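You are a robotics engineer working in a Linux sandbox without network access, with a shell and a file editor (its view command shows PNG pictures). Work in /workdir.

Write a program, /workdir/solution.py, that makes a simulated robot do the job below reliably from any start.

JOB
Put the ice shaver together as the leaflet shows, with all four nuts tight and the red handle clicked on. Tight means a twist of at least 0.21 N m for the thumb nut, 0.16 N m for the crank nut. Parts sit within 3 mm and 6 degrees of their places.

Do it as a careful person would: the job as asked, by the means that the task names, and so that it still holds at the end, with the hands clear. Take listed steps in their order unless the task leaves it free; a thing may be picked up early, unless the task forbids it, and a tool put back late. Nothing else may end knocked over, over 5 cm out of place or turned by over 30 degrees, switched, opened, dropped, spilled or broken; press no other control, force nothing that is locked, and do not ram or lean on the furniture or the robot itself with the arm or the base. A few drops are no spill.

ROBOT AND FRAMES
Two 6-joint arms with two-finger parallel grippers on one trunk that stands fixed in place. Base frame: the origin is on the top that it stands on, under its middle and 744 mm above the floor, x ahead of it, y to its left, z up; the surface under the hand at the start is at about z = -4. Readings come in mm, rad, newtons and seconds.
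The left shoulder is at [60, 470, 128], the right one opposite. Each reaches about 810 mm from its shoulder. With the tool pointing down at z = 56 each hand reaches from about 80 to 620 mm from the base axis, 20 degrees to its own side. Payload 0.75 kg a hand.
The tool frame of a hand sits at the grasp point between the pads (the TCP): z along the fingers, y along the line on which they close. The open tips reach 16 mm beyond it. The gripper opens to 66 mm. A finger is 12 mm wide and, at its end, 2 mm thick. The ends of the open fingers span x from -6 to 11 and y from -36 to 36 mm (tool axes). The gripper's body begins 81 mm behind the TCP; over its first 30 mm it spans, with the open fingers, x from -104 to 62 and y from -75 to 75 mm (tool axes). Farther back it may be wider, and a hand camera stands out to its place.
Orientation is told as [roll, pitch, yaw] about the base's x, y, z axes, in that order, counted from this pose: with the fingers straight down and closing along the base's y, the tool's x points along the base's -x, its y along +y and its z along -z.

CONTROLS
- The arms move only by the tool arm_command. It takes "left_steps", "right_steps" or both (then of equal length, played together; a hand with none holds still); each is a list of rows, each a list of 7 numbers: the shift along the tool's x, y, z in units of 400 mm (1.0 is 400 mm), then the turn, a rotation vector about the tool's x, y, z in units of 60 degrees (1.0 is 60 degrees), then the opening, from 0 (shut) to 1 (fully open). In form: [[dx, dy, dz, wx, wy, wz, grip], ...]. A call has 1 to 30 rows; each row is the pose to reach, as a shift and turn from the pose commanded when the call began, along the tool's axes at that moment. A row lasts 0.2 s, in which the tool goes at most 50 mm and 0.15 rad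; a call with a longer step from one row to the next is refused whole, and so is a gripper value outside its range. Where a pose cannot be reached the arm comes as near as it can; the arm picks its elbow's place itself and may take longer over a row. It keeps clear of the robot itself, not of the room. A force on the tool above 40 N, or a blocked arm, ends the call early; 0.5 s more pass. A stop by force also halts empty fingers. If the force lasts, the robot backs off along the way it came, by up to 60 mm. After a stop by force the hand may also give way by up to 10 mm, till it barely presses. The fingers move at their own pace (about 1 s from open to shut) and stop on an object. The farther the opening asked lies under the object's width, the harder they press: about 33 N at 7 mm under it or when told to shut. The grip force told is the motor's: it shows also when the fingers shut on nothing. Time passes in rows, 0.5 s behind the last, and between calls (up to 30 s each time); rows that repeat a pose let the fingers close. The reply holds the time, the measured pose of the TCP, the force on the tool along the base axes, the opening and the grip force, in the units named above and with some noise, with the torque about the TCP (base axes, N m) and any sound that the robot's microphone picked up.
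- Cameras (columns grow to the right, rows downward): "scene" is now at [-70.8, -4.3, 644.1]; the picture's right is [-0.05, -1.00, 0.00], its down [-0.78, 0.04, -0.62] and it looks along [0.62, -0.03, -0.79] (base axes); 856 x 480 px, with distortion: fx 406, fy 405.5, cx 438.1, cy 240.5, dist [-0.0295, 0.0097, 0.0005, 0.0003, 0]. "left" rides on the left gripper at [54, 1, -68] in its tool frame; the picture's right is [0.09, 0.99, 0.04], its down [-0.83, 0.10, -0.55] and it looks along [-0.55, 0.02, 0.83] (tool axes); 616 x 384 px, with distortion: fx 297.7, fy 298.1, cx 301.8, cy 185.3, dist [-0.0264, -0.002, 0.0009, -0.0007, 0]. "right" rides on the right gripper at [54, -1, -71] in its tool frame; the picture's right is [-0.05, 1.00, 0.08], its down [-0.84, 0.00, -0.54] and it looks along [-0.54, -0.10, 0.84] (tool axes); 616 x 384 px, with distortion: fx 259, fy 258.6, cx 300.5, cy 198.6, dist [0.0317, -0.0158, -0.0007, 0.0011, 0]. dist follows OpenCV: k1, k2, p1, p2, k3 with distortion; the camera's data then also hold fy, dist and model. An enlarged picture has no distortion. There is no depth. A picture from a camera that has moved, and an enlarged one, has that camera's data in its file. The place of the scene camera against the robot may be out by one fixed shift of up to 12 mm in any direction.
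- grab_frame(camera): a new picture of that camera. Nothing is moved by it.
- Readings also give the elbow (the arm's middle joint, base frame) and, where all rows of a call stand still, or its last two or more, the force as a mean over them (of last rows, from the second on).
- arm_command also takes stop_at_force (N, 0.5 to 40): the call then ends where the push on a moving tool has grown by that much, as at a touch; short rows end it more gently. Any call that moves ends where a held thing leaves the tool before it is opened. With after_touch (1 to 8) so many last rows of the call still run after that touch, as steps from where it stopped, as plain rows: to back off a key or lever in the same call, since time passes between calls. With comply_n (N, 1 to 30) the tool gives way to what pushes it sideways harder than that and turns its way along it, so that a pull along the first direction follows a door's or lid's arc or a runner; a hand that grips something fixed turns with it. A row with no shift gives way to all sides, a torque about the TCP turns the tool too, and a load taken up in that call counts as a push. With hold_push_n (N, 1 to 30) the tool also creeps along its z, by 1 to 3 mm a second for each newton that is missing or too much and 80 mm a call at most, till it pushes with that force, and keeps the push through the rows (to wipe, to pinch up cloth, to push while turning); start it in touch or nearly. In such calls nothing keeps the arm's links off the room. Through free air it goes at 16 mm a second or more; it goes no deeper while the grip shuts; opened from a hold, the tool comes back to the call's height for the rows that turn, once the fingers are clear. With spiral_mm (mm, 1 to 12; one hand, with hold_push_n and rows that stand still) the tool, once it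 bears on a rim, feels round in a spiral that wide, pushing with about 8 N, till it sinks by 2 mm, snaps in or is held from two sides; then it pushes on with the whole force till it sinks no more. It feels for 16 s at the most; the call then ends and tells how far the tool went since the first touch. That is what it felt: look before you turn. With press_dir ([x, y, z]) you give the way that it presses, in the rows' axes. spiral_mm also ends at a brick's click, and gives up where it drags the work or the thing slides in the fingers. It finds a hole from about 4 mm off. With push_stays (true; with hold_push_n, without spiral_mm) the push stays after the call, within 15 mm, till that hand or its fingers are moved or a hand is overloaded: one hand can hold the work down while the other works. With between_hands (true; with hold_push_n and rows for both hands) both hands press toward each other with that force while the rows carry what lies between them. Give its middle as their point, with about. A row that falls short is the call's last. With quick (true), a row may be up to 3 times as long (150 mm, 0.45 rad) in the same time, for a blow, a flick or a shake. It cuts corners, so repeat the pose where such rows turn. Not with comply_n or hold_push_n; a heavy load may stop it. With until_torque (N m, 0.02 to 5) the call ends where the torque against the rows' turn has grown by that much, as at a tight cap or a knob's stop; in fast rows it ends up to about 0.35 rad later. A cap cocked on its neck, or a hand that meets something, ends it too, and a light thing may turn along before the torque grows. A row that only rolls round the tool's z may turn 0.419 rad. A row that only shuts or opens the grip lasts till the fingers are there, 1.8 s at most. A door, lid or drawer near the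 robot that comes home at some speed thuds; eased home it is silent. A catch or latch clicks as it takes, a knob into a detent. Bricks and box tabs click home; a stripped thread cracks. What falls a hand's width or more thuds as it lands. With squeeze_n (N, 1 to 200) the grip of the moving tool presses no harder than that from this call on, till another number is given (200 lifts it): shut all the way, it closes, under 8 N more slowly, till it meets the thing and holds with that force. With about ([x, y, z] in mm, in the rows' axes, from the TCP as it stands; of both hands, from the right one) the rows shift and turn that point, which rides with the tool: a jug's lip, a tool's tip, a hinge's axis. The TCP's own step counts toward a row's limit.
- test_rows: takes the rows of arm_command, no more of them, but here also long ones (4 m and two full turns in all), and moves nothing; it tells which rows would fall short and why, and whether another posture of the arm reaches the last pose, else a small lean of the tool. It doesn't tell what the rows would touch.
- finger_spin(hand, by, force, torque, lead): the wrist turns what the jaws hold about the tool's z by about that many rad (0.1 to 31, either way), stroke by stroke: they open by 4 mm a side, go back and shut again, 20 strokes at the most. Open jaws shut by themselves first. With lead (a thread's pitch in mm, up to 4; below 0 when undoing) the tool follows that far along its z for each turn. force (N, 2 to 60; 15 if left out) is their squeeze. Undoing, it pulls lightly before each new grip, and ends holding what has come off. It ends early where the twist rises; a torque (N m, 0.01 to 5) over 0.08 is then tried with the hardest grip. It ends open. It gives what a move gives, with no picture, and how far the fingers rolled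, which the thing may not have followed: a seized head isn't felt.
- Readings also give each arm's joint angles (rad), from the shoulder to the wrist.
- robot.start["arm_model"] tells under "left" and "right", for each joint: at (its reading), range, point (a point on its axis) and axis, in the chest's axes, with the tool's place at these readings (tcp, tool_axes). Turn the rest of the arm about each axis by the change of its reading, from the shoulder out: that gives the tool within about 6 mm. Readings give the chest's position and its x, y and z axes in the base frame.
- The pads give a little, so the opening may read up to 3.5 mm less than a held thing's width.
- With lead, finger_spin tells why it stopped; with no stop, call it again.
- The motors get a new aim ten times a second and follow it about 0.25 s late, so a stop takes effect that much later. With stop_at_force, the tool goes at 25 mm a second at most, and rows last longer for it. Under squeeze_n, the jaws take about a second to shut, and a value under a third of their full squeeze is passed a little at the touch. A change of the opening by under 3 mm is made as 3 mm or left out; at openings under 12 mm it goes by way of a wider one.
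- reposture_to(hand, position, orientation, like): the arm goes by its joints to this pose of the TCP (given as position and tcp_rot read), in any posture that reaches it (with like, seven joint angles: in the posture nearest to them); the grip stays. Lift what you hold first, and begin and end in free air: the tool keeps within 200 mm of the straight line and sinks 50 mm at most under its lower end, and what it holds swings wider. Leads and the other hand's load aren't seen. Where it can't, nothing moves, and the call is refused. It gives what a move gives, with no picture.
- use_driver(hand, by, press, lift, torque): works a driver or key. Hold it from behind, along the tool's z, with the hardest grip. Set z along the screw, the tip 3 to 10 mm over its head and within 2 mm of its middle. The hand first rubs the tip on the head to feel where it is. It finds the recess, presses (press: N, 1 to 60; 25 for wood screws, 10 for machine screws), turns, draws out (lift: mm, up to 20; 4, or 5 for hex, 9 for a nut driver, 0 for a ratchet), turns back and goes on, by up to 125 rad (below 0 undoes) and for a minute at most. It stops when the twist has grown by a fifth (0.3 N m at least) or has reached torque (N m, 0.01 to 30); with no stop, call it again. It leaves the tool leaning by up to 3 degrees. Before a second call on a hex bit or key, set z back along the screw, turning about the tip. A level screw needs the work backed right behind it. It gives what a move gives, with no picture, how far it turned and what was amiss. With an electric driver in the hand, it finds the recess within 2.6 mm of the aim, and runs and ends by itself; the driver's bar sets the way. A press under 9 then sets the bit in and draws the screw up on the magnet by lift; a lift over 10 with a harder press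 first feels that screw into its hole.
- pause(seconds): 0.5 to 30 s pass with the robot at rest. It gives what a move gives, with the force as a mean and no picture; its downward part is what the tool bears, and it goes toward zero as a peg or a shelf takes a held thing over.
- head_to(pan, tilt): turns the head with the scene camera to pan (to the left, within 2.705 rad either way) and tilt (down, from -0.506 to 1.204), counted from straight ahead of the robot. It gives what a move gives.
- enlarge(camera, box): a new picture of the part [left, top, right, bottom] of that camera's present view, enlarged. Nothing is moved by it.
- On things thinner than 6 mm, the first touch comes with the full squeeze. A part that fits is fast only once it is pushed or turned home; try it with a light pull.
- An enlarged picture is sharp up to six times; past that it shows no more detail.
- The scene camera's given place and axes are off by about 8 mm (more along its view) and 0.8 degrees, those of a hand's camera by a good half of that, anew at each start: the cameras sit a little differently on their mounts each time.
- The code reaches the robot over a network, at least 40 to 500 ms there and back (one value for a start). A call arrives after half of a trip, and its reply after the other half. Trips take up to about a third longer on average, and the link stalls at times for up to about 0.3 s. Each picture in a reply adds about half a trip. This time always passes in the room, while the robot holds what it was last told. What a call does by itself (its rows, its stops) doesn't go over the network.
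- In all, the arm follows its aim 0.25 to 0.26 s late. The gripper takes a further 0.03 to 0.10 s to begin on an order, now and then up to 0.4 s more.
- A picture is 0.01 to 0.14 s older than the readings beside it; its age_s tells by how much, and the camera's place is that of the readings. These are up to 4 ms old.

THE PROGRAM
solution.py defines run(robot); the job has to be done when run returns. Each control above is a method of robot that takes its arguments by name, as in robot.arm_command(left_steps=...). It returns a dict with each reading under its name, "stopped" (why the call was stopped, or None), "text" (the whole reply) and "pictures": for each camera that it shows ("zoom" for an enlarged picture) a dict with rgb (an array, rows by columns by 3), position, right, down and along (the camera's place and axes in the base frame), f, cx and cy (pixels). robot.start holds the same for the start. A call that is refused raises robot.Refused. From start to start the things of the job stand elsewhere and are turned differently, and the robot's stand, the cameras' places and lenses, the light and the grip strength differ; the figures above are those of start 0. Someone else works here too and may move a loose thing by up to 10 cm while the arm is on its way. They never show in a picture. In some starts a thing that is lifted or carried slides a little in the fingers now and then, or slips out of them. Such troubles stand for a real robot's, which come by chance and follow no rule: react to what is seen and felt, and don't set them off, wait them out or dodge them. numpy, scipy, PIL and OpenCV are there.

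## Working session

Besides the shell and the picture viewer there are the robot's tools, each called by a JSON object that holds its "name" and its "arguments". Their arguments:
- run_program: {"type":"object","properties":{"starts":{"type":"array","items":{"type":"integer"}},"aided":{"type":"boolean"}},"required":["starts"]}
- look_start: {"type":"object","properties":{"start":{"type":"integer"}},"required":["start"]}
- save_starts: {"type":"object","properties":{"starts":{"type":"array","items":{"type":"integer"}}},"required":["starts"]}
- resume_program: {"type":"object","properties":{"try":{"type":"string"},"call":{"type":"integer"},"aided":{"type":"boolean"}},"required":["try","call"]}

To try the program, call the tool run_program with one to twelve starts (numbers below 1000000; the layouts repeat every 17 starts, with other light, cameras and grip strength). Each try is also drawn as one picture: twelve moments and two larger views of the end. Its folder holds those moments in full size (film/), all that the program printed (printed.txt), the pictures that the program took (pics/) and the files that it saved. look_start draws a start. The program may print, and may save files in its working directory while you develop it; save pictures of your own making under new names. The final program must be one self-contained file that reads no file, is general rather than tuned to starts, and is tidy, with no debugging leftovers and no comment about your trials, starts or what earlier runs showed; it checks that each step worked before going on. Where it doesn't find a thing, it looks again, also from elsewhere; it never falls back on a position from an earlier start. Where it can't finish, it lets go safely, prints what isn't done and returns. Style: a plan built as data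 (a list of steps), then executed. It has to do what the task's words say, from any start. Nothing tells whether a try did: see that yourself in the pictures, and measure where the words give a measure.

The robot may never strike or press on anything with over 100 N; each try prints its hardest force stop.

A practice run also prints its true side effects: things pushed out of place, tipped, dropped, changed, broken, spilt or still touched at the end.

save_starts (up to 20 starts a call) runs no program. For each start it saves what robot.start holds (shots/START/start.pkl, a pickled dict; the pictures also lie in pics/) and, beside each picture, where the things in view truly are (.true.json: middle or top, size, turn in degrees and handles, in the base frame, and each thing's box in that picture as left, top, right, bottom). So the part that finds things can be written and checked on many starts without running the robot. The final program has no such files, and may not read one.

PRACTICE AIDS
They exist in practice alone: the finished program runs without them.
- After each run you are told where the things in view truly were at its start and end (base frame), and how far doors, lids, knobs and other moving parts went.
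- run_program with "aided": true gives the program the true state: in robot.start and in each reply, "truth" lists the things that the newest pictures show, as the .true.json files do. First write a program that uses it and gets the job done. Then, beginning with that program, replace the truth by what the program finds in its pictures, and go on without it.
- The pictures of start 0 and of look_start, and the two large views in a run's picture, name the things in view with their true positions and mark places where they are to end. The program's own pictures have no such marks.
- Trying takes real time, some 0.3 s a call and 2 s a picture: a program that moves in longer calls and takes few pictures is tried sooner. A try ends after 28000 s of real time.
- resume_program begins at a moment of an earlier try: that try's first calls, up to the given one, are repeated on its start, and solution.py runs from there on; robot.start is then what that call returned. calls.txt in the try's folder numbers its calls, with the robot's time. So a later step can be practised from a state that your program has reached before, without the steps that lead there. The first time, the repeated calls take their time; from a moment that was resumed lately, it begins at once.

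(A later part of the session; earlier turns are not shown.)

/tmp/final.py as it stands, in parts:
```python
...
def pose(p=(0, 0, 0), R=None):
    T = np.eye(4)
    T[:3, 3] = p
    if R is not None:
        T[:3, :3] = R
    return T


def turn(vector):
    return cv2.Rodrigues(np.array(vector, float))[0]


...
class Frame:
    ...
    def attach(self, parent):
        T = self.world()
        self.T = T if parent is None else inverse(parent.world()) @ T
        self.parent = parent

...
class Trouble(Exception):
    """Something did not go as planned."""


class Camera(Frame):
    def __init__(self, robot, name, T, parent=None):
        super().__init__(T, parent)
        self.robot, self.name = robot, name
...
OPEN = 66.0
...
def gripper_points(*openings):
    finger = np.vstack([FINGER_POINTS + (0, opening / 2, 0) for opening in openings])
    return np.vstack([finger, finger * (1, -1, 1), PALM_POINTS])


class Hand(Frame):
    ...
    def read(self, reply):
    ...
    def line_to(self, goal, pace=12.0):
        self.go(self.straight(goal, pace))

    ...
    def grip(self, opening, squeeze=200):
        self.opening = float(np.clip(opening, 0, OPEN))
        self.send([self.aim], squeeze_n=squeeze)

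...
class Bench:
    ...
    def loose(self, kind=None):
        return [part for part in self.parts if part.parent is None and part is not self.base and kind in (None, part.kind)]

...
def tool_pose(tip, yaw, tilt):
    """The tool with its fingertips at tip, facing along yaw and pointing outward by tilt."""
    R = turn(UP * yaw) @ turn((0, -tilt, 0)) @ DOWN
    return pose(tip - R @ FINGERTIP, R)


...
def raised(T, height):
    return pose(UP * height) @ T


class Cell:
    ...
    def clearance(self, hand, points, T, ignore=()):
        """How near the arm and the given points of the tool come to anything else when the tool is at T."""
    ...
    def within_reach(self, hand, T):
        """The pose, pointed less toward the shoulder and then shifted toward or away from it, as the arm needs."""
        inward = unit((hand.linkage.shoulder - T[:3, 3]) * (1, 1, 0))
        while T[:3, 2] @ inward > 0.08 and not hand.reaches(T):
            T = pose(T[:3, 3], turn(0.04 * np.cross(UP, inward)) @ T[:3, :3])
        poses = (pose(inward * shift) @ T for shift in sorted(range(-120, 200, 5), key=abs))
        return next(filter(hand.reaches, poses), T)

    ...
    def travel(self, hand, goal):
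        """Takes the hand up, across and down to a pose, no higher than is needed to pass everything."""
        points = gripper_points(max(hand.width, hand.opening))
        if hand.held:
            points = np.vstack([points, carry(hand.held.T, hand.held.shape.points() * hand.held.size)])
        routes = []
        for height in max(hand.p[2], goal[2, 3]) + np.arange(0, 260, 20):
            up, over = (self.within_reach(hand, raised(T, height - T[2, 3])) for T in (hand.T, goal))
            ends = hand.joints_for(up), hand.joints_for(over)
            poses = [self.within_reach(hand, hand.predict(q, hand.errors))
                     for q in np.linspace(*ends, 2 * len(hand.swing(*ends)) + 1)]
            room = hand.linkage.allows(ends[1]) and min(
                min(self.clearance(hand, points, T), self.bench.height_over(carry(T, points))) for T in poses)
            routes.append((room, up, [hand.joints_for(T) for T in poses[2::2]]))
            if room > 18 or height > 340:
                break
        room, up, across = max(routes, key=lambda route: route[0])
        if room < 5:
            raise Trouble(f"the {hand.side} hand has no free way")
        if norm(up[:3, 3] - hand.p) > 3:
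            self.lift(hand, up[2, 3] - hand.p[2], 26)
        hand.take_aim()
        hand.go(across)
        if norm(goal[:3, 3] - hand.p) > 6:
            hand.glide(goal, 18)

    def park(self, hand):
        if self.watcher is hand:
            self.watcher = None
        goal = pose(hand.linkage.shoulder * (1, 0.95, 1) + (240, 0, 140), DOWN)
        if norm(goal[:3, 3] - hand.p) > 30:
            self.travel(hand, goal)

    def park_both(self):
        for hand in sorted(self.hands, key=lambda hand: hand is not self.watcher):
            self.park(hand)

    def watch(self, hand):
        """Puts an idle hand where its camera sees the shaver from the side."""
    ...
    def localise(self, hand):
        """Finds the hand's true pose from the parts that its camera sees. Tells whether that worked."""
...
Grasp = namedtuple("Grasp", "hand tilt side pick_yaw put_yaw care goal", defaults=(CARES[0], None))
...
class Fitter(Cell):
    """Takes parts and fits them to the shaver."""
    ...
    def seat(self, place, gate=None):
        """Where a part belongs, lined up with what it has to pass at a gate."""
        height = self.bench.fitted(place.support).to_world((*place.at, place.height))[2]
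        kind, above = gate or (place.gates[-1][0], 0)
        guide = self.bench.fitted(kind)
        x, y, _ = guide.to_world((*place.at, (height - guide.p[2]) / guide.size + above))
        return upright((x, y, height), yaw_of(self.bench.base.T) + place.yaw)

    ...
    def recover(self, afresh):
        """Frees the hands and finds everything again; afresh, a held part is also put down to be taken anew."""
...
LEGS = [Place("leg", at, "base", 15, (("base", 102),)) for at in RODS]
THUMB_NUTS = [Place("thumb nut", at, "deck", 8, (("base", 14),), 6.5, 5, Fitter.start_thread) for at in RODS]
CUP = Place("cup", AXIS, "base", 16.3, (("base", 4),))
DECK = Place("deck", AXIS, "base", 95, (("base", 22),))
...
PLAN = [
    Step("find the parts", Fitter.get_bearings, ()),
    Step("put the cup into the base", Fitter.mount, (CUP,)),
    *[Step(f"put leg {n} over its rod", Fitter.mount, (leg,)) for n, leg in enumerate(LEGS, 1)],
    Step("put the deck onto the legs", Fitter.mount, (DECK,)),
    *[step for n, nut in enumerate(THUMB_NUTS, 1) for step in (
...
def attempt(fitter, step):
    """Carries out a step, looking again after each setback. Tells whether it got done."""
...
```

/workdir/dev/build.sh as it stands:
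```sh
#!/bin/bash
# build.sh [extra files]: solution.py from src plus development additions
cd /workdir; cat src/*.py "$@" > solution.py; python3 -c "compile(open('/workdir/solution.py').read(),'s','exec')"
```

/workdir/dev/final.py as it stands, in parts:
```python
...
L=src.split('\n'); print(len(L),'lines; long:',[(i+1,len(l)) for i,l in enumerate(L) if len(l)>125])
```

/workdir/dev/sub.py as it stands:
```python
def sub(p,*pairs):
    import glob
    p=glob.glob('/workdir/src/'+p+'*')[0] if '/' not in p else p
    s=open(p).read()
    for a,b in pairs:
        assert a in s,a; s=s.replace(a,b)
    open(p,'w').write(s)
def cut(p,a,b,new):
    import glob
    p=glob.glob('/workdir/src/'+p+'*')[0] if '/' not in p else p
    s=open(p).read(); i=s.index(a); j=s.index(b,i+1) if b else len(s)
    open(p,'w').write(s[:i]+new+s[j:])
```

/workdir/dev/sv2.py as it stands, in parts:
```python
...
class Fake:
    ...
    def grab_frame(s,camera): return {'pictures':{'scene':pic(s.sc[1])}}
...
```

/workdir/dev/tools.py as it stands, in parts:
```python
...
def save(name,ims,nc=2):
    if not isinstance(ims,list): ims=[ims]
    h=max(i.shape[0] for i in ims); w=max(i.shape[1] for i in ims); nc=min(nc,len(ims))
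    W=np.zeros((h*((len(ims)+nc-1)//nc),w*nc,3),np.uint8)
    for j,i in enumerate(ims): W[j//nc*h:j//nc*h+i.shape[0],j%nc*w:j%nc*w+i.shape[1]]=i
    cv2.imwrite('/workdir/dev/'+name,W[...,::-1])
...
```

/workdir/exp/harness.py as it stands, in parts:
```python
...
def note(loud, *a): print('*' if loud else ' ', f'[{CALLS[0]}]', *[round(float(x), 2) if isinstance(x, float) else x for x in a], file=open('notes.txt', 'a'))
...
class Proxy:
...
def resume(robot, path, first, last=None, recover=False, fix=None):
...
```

```bash
cd /workdir && cp solution.py old/solution_063.py && python3 - <<'EOF'
exec(open('/workdir/dev/sub.py').read())
sub('40',('''    """Something did not go as planned."""
''','''    """Something did not go as planned."""


class Blocked(Trouble):
    """A hand has no free way, and has not moved."""
'''))
sub('60',('raise Trouble(f"the {hand.side} hand has no free way")','raise Blocked(f"the {hand.side} hand has no free way")'),
('''        for hand in sorted(self.hands, key=lambda hand: hand is not self.watcher):
            self.park(hand)
''','''        """Parks the watching hand first, unless the other one is in its way."""
        first, second = sorted(self.hands, key=lambda hand: hand is not self.watcher)
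        try:
            self.park(first)
        except Blocked:
            self.park(second)
            self.park(first)
        else:
            self.park(second)
'''))
EOF
python3 dev/final.py /tmp/final.py | tail -2; diff old/solution_063.py /tmp/final.py
cat > exp/r.py <<'EOF'
def run(robot):
    robot = Proxy(robot)
    try:
        start = dict(robot.start, pictures={c: robot.grab_frame(camera=c)['pictures'][c] for c in ('scene', 'left', 'right')})
        start.update({k: v for k, v in robot.pause(seconds=0.5).items() if k != 'pictures'})
        start.setdefault('arm_model', pickle.load(open('/workdir/shots/10/start.pkl', 'rb'))['arm_model']); robot.start = start
        F = Fitter(robot)
        for h in F.hands: h.aim_known = False
        attempt(F, PLAN[0]); L = F.left
        goal = tool_pose(np.array([254., -152, 135]), -1.25, 0.4)
        L.grip(36); F.travel(L, F.within_reach(L, raised(pose((0, 40, 0)) @ goal, 20))); F.watch(F.right)
        L.line_to(F.within_reach(L, goal))
        note(True, 'TEST at', L.p, F.right.p, F.watcher and F.watcher.side, F.clearance(F.right, gripper_points(OPEN), F.right.T))
        F.recover(False); note(True, 'TEST parked', L.p, F.right.p, len(F.bench.parts))
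        F.park_both(); note(True, 'TEST again')
    except Exception: note(True, 'CRASH', traceback.format_exc()[-600:])
EOF
dev/build.sh exp/harness.py exp/r.py; head -3 runs/063_start231/calls.txt
```

```text
undefined set()
2356 lines; long: []
673a674,677
> class Blocked(Trouble):
>     """A hand has no free way, and has not moved."""
> 
> 
1383c1387
<             raise Trouble(f"the {hand.side} hand has no free way")
---
>             raise Blocked(f"the {hand.side} hand has no free way")
1399,1400c1403,1411
<         for hand in sorted(self.hands, key=lambda hand: hand is not self.watcher):
<             self.park(hand)
---
>         """Parks the watching hand first, unless the other one is in its way."""
>         first, second = sorted(self.hands, key=lambda hand: hand is not self.watcher)
>         try:
>             self.park(first)
>         except Blocked:
>             self.park(second)
>             self.park(first)
>         else:
>             self.park(second)
1 1.7 s arm_command
2 2.6 s arm_command
3 4.1 s arm_command
```

{"name": "resume_program", "arguments": {"try": "063_start231", "call": 1}}

```text
start 231: the program ran to its end; ended at 164 s after 95 calls; force stops 0; side effects: none; picture: runs/064_start231/film.png
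truly, at the start (base frame, mm): shaver base middle [297.0, -100.0, 46.0], turned -106.0 degrees; steel ice cup middle [298.0, 80.0, 23.0], turned -92.0 degrees; shaver leg middle [467.0, 259.0, 36.0], turned -75.0 degrees; shaver leg middle [418.0, 271.0, 36.0], turned 132.0 degrees; shaver leg middle [379.0, 280.0, 36.0], turned -7.0 degrees; shaver deck middle [416.0, 135.0, 10.0], turned 65.0 degrees; grating disc middle [299.0, -395.0, 6.0], turned -115.0 degrees; ice chamber middle [381.0, -395.0, 27.0], turned 39.0 degrees; spiked pusher middle [372.0, -485.0, 55.0], turned 154.0 degrees; chamber head middle [390.0, -312.0, 8.0], turned -100.0 degrees; brass bush middle [309.0, -321.0, 9.0], turned 40.0 degrees; crank arm middle [254.0, -320.0, 18.0], turned -96.0 degrees; thumb nut middle [309.0, 276.0, 5.0], turned -109.0 degrees; thumb nut middle [318.0, 201.0, 5.0], turned -156.0 degrees; thumb nut middle [311.0, 160.0, 5.0], turned 42.0 degrees; crank nut middle [234.0, -425.0, 5.0], turned 35.0 degrees
truly, at the end (base frame, mm): shaver base middle [297.0, -100.0, 46.0], turned -106.0 degrees; steel ice cup middle [298.0, 80.0, 23.0], turned -92.0 degrees; shaver leg middle [467.0, 259.0, 36.0], turned -75.0 degrees; shaver leg middle [418.0, 271.0, 36.0], turned 132.0 degrees; shaver leg middle [379.0, 280.0, 36.0], turned -7.0 degrees; shaver deck middle [416.0, 135.0, 10.0], turned 65.0 degrees; grating disc middle [299.0, -395.0, 6.0], turned -115.0 degrees; ice chamber middle [381.0, -395.0, 27.0], turned 39.0 degrees; spiked pusher middle [372.0, -485.0, 55.0], turned 154.0 degrees; chamber head middle [390.0, -312.0, 8.0], turned -100.0 degrees; brass bush middle [309.0, -321.0, 9.0], turned 40.0 degrees; crank arm middle [254.0, -320.0,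 18.0], turned -96.0 degrees; thumb nut middle [309.0, 276.0, 5.0], turned -109.0 degrees; thumb nut middle [318.0, 201.0, 5.0], turned -156.0 degrees; thumb nut middle [311.0, 160.0, 5.0], turned 42.0 degrees; crank nut middle [234.0, -425.0, 5.0], turned 35.0 degrees
```

```bash
cd /workdir && python3 dev/final.py /workdir/solution.py | tail -2; grep -v "  fit\|localise\|tray" runs/064_start231/notes.txt | cut -c1-220
```

```text
undefined set()
2356 lines; long: []
  [10] camera right [0.97, 0.97, 0.55] [-3.28  0.48 -4.37  0.   -0.01  0.01]
  [20] camera left [0.93, 0.51, 0.57] [-3.21  1.01 -2.52 -0.    0.01 -0.  ]
  [31] found head 0.71 [ 387.49 -313.19    2.29] 0 {0: 0.71}
  [31] found deck 0.69 [428.19 128.45   2.51] 0 {0: 0.69}
  [31] found disc 0.61 [ 297.24 -397.03    2.61] 0 {0: 0.61}
  [31] found chamber 0.6 [ 379.46 -396.82    1.17] 0 {0: 0.6}
  [31] found leg 0.71 [372.74 280.4    3.42] 0 {0: 0.71}
  [31] found leg 0.71 [461.32 259.06   3.39] 0 {0: 0.71}
  [31] found leg 0.71 [412.05 271.     3.62] 0 {0: 0.71}
  [31] found bush 0.64 [ 305.03 -321.01    3.45] 0 {0: 0.64}
  [31] found thumb nut 0.64 [303.56 159.35   6.51] 0 {0: 0.64}
  [31] found thumb nut 0.63 [310.9  200.31   6.04] 0 {0: 0.64}
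  [31] found crank 0.61 [ 253.67 -287.07    8.51] 0 {0: 0.61}
  [31] found crank nut 0.61 [ 226.74 -420.96   11.12] 0 {0: 0.61}
  [31] found thumb nut 0.61 [301.65 274.83   5.68] 0 {0: 0.61}
  [31] found cup 0.59 [290.11  78.97   7.36] 0 {0: 0.59}
  [31] found handle 0.55 [ 261.15 -466.93    0.92] 0 {0: 0.55}
  [31] found pusher 0.52 [ 370.73 -486.72    4.81] 0 {0: 0.52}
* [67] size 95.36 table -6.72 parts 17
  [67] === STATE find the parts t 116.1 cpu 64 MB 257
* [77] TEST at [ 249.32 -134.23  152.27] [  96.8  -153.83  193.76] right 37.65
  [94] shaver [0.83, 0.83, 0.83] [ 0.01  0.02  0.    0.    0.   -0.03]
* [95] TEST parked [298.94 445.3  268.82] [ 300.57 -445.87  266.9 ] 17
* [95] TEST again
```

```bash
cd /workdir && grep enlarge runs/063_start231/calls.txt | tail -1; cat > exp/r.py <<'EOF'
def run(robot):
    def fix(F):
        B = F.bench
        for place in (CUP, *LEGS, DECK, *THUMB_NUTS):
            part = B.loose(place.kind)[0]; part.T = F.seat(place); part.attach(B.base); F.mounted[place] = part
        del F.mounted[place]; part.attach(None); part.T = raised(part.T, 6.5) @ pose(R=turn((0.2, 0, 0))); F.fast.add(place)
        reply = robot.pause(seconds=0.5)
        for h in F.hands:
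            h.read(reply); h.aim, h.aim_known, h.opening = h.q, False, min(h.width, OPEN)
        for h in F.hands * 2: F.localise(h)
        F.watcher, F.grasp = F.right, Grasp(F.left, 0, 1, 0, 0)
        note(True, 'TEST at', F.left.p, F.right.p, F.clearance(F.right, gripper_points(OPEN), F.right.T))
    resume(robot, '064_start231/state67.pkl', 'put thumb nut 3', 'tighten thumb nut 3', True, fix)
EOF
dev/build.sh exp/harness.py exp/r.py
```

```text
820 1079.8 s enlarge
```

{"name": "resume_program", "arguments": {"try": "063_start231", "call": 820}}

```text
start 231: the program ran to its end; ended at 1337 s after 163 calls; force stops 0; side effects: none; picture: runs/065_start231/film.png
truly, at the start (base frame, mm): shaver base middle [297.0, -100.0, 46.0], turned -106.0 degrees; steel ice cup middle [298.0, 80.0, 23.0], turned -92.0 degrees; shaver leg middle [467.0, 259.0, 36.0], turned -75.0 degrees; shaver leg middle [418.0, 271.0, 36.0], turned 132.0 degrees; shaver leg middle [379.0, 280.0, 36.0], turned -7.0 degrees; shaver deck middle [416.0, 135.0, 10.0], turned 65.0 degrees; grating disc middle [299.0, -395.0, 6.0], turned -115.0 degrees; ice chamber middle [381.0, -395.0, 27.0], turned 39.0 degrees; spiked pusher middle [372.0, -485.0, 55.0], turned 154.0 degrees; chamber head middle [390.0, -312.0, 8.0], turned -100.0 degrees; brass bush middle [309.0, -321.0, 9.0], turned 40.0 degrees; crank arm middle [254.0, -320.0, 18.0], turned -96.0 degrees; thumb nut middle [309.0, 276.0, 5.0], turned -109.0 degrees; thumb nut middle [318.0, 201.0, 5.0], turned -156.0 degrees; thumb nut middle [311.0, 160.0, 5.0], turned 42.0 degrees; crank nut middle [234.0, -425.0, 5.0], turned 35.0 degrees
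truly, at the end (base frame, mm): shaver base middle [297.0, -101.0, 46.0], turned -106.0 degrees; steel ice cup middle [297.0, -102.0, 30.0], turned -126.0 degrees; shaver leg middle [246.0, -149.0, 44.0], turned -176.0 degrees; shaver leg middle [281.0, -33.0, 44.0], turned 97.0 degrees; shaver leg middle [365.0, -120.0, 44.0], turned -127.0 degrees; shaver deck middle [292.0, -84.0, 94.0], turned 14.0 degrees; grating disc middle [299.0, -395.0, 6.0], turned -115.0 degrees; ice chamber middle [381.0, -395.0, 27.0], turned 39.0 degrees; spiked pusher middle [372.0, -485.0, 55.0], turned 154.0 degrees; chamber head middle [390.0, -312.0, 8.0], turned -100.0 degrees; brass bush middle [309.0, -321.0, 9.0], turned 40.0 degrees; crank arm middle [254.0, -320.0, 18.0], turned -96.0 degrees; thumb nut middle [246.0, -149.0, 96.0], turned -127.0 degrees; thumb nut middle [280.0, -33.0, 96.0], turned -145.0 degrees; thumb nut middle [364.0, -121.0, 96.0], turned 54.0 degrees; crank nut middle [234.0, -425.0, 5.0], turned 35.0 degrees
```

```bash
cd /workdir && python3 dev/final.py /workdir/solution.py | tail -2; grep -v "  fit\|tray\|felt\|search" runs/065_start231/notes.txt | cut -c1-170; grep felt runs/065_start231/notes.txt | tail -5
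```

```text
undefined set()
2356 lines; long: []
  [68] localise right 0.06 0.59 [ 2.   -0.1  -0.15 -0.05  0.13 -0.53]
  [69] localise left 0.04 0.59 [-0.12  0.24  0.72  0.01 -0.02 -0.  ]
  [70] localise right 0.03 0.59 [ 0.04 -0.04 -0.01 -0.01 -0.   -0.01]
  [71] localise left 0.03 0.6 [-0.04  0.09  0.02  0.03  0.01 -0.01]
* [71] TEST at [ 242.58 -147.88  159.85] [  95.98 -152.14  190.5 ] 29.9
* [73] way [-17, -12, -8, -3, 1] [ 1.76  0.04  1.79 -0.57  1.35  1.65] [ 0.1  -0.15  1.61  0.01  1.72  0.1 ] [ 0.1  -0.15  1.61  0.01  1.72  0.1 ] [ 0.09 -0.09  1.28  0.0
  [91] shaver [0.68, 0.68, 0.68] [-0.13 -1.13 -0.03  0.    0.   -0.25]
* [92] gone thumb nut 0.39 [ 243.32 -150.61   98.19]
  [96] localise left 0.04 0.54 [ 0.08 -0.98 -0.84  0.09  0.17 -0.05]
* [99] in place? thumb nut 0 [0.6  0.47] [True, True] [-0.13  0.12  7.76]
  [102] inspect thumb nut [0.19 0.61 0.5 ] [0.05 0.07 7.25] 0.0
  [102] === STATE put thumb nut 3 onto its rod t 1149.3 cpu 41 MB 277
  [102] stroke [  0.   203.8  -82.68]
  [108] inspect thumb nut [0.66 0.5  0.5 ] [0.03 0.17 7.22] 0.0
  [115] inspect thumb nut [0.55 0.51 0.25] [0.2  0.07 7.1 ] 0.01
  [126] inspect thumb nut [0.57 0.53 0.24] [ 0.24 -0.08  6.09] 0.01
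  [137] inspect thumb nut [0.57 0.55 0.23] [ 0.2  -0.06  5.19] 0.01
  [147] inspect thumb nut [0.56 0.55 0.2 ] [ 0.17 -0.07  4.21] 0.01
  [157] inspect thumb nut [0.54 0.54 0.25] [ 0.22 -0.16  3.27] 0.01
  [167] inspect thumb nut [0.54 0.54 0.28] [ 0.19 -0.21  2.37] 0.01
  [178] inspect thumb nut [0.56 0.54 0.25] [ 0.17 -0.21  1.46] 0.01
  [187] inspect thumb nut [0.52 0.55 0.3 ] [ 0.1  -0.19  0.57] 0.01
  [229] inspect thumb nut [0.64 0.52 0.54] [-0.01  0.03  0.31] 0.01
  [229] === STATE tighten thumb nut 3 t 1336.2 cpu 59 MB 277
  [219] felt 2.63 0.22 0.09
  [220] felt 2.6 0.24 0.09
  [221] felt 2.57 0.23 0.09
  [222] felt 2.54 0.31 0.09
  [223] felt 2.51 0.34 0.09
```

```bash
cd /workdir && diff old/solution_063.py solution.py | grep -c '^[<>]'; grep -n "note(\|shown(\|keep(\|traceback\|pickle\|open(\|truth" solution.py; python3 -c "
import runpy; g=runpy.run_path('solution.py'); print(len(g['PLAN']),'steps',callable(g['run']))"; cat runs/063_*/printed.txt | grep -c "left the tool\|left the hand"; grep -l "left the tool\|left the hand" runs/063_*/printed.txt; python3 - <<'EOF'
from PIL import Image, ImageDraw
import glob,os
W=Image.new('RGB',(400*4,400*3))
for j,d in enumerate(d for d in sorted(glob.glob('/workdir/runs/063_*')) if '231' not in d):
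    f=sorted(glob.glob(d+'/pics/*_zoom.png'),key=lambda f:int(os.path.basename(f).split('_')[0]))[-1]
    im=Image.open(f).convert('RGB'); w,h=im.size; im=im.crop(((w-h)//2,0,(w+h)//2,h)).resize((400,400)); ImageDraw.Draw(im).text((370,4),d[-3:],fill=(255,255,0))
    W.paste(im,((j%4)*400,(j//4)*400))
W.save('/workdir/dev/a.jpg',quality=88)
EOF
```

```text
17
25 steps True
6
runs/063_start229/printed.txt
runs/063_start232/printed.txt
runs/063_start235/printed.txt
```

View /workdir/dev/a.jpg

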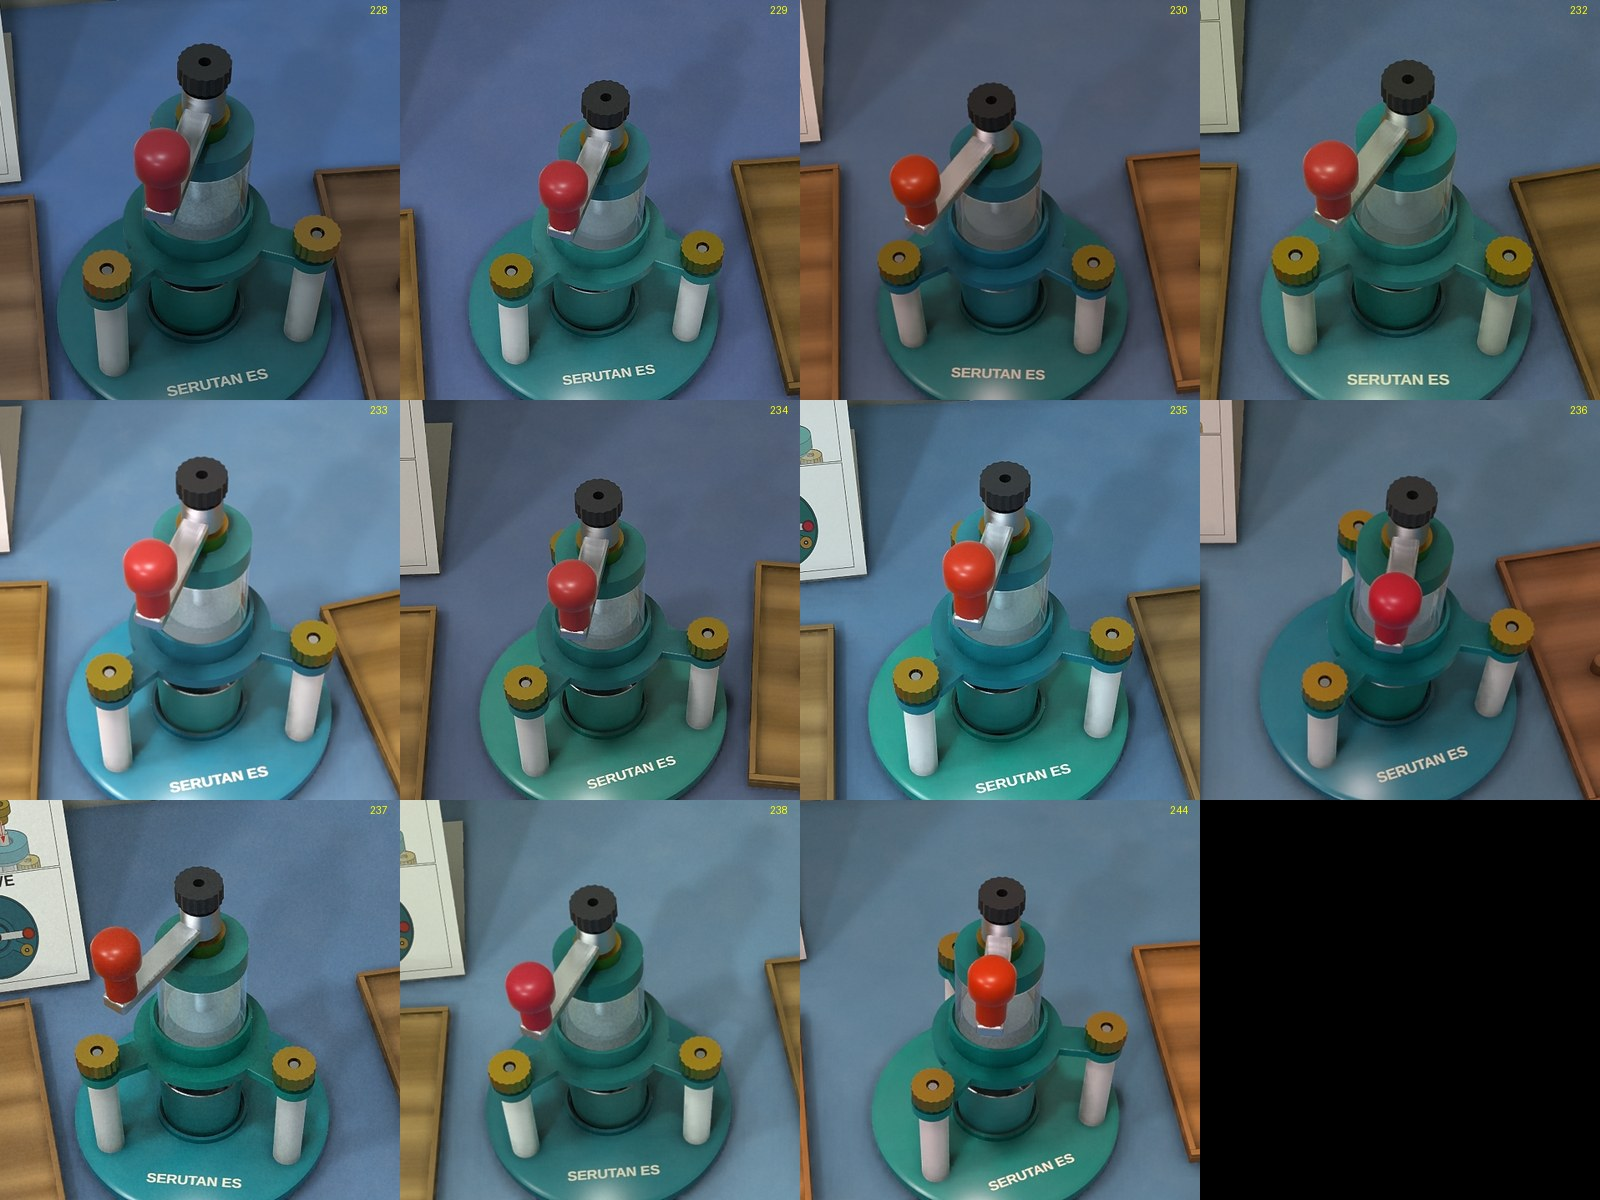

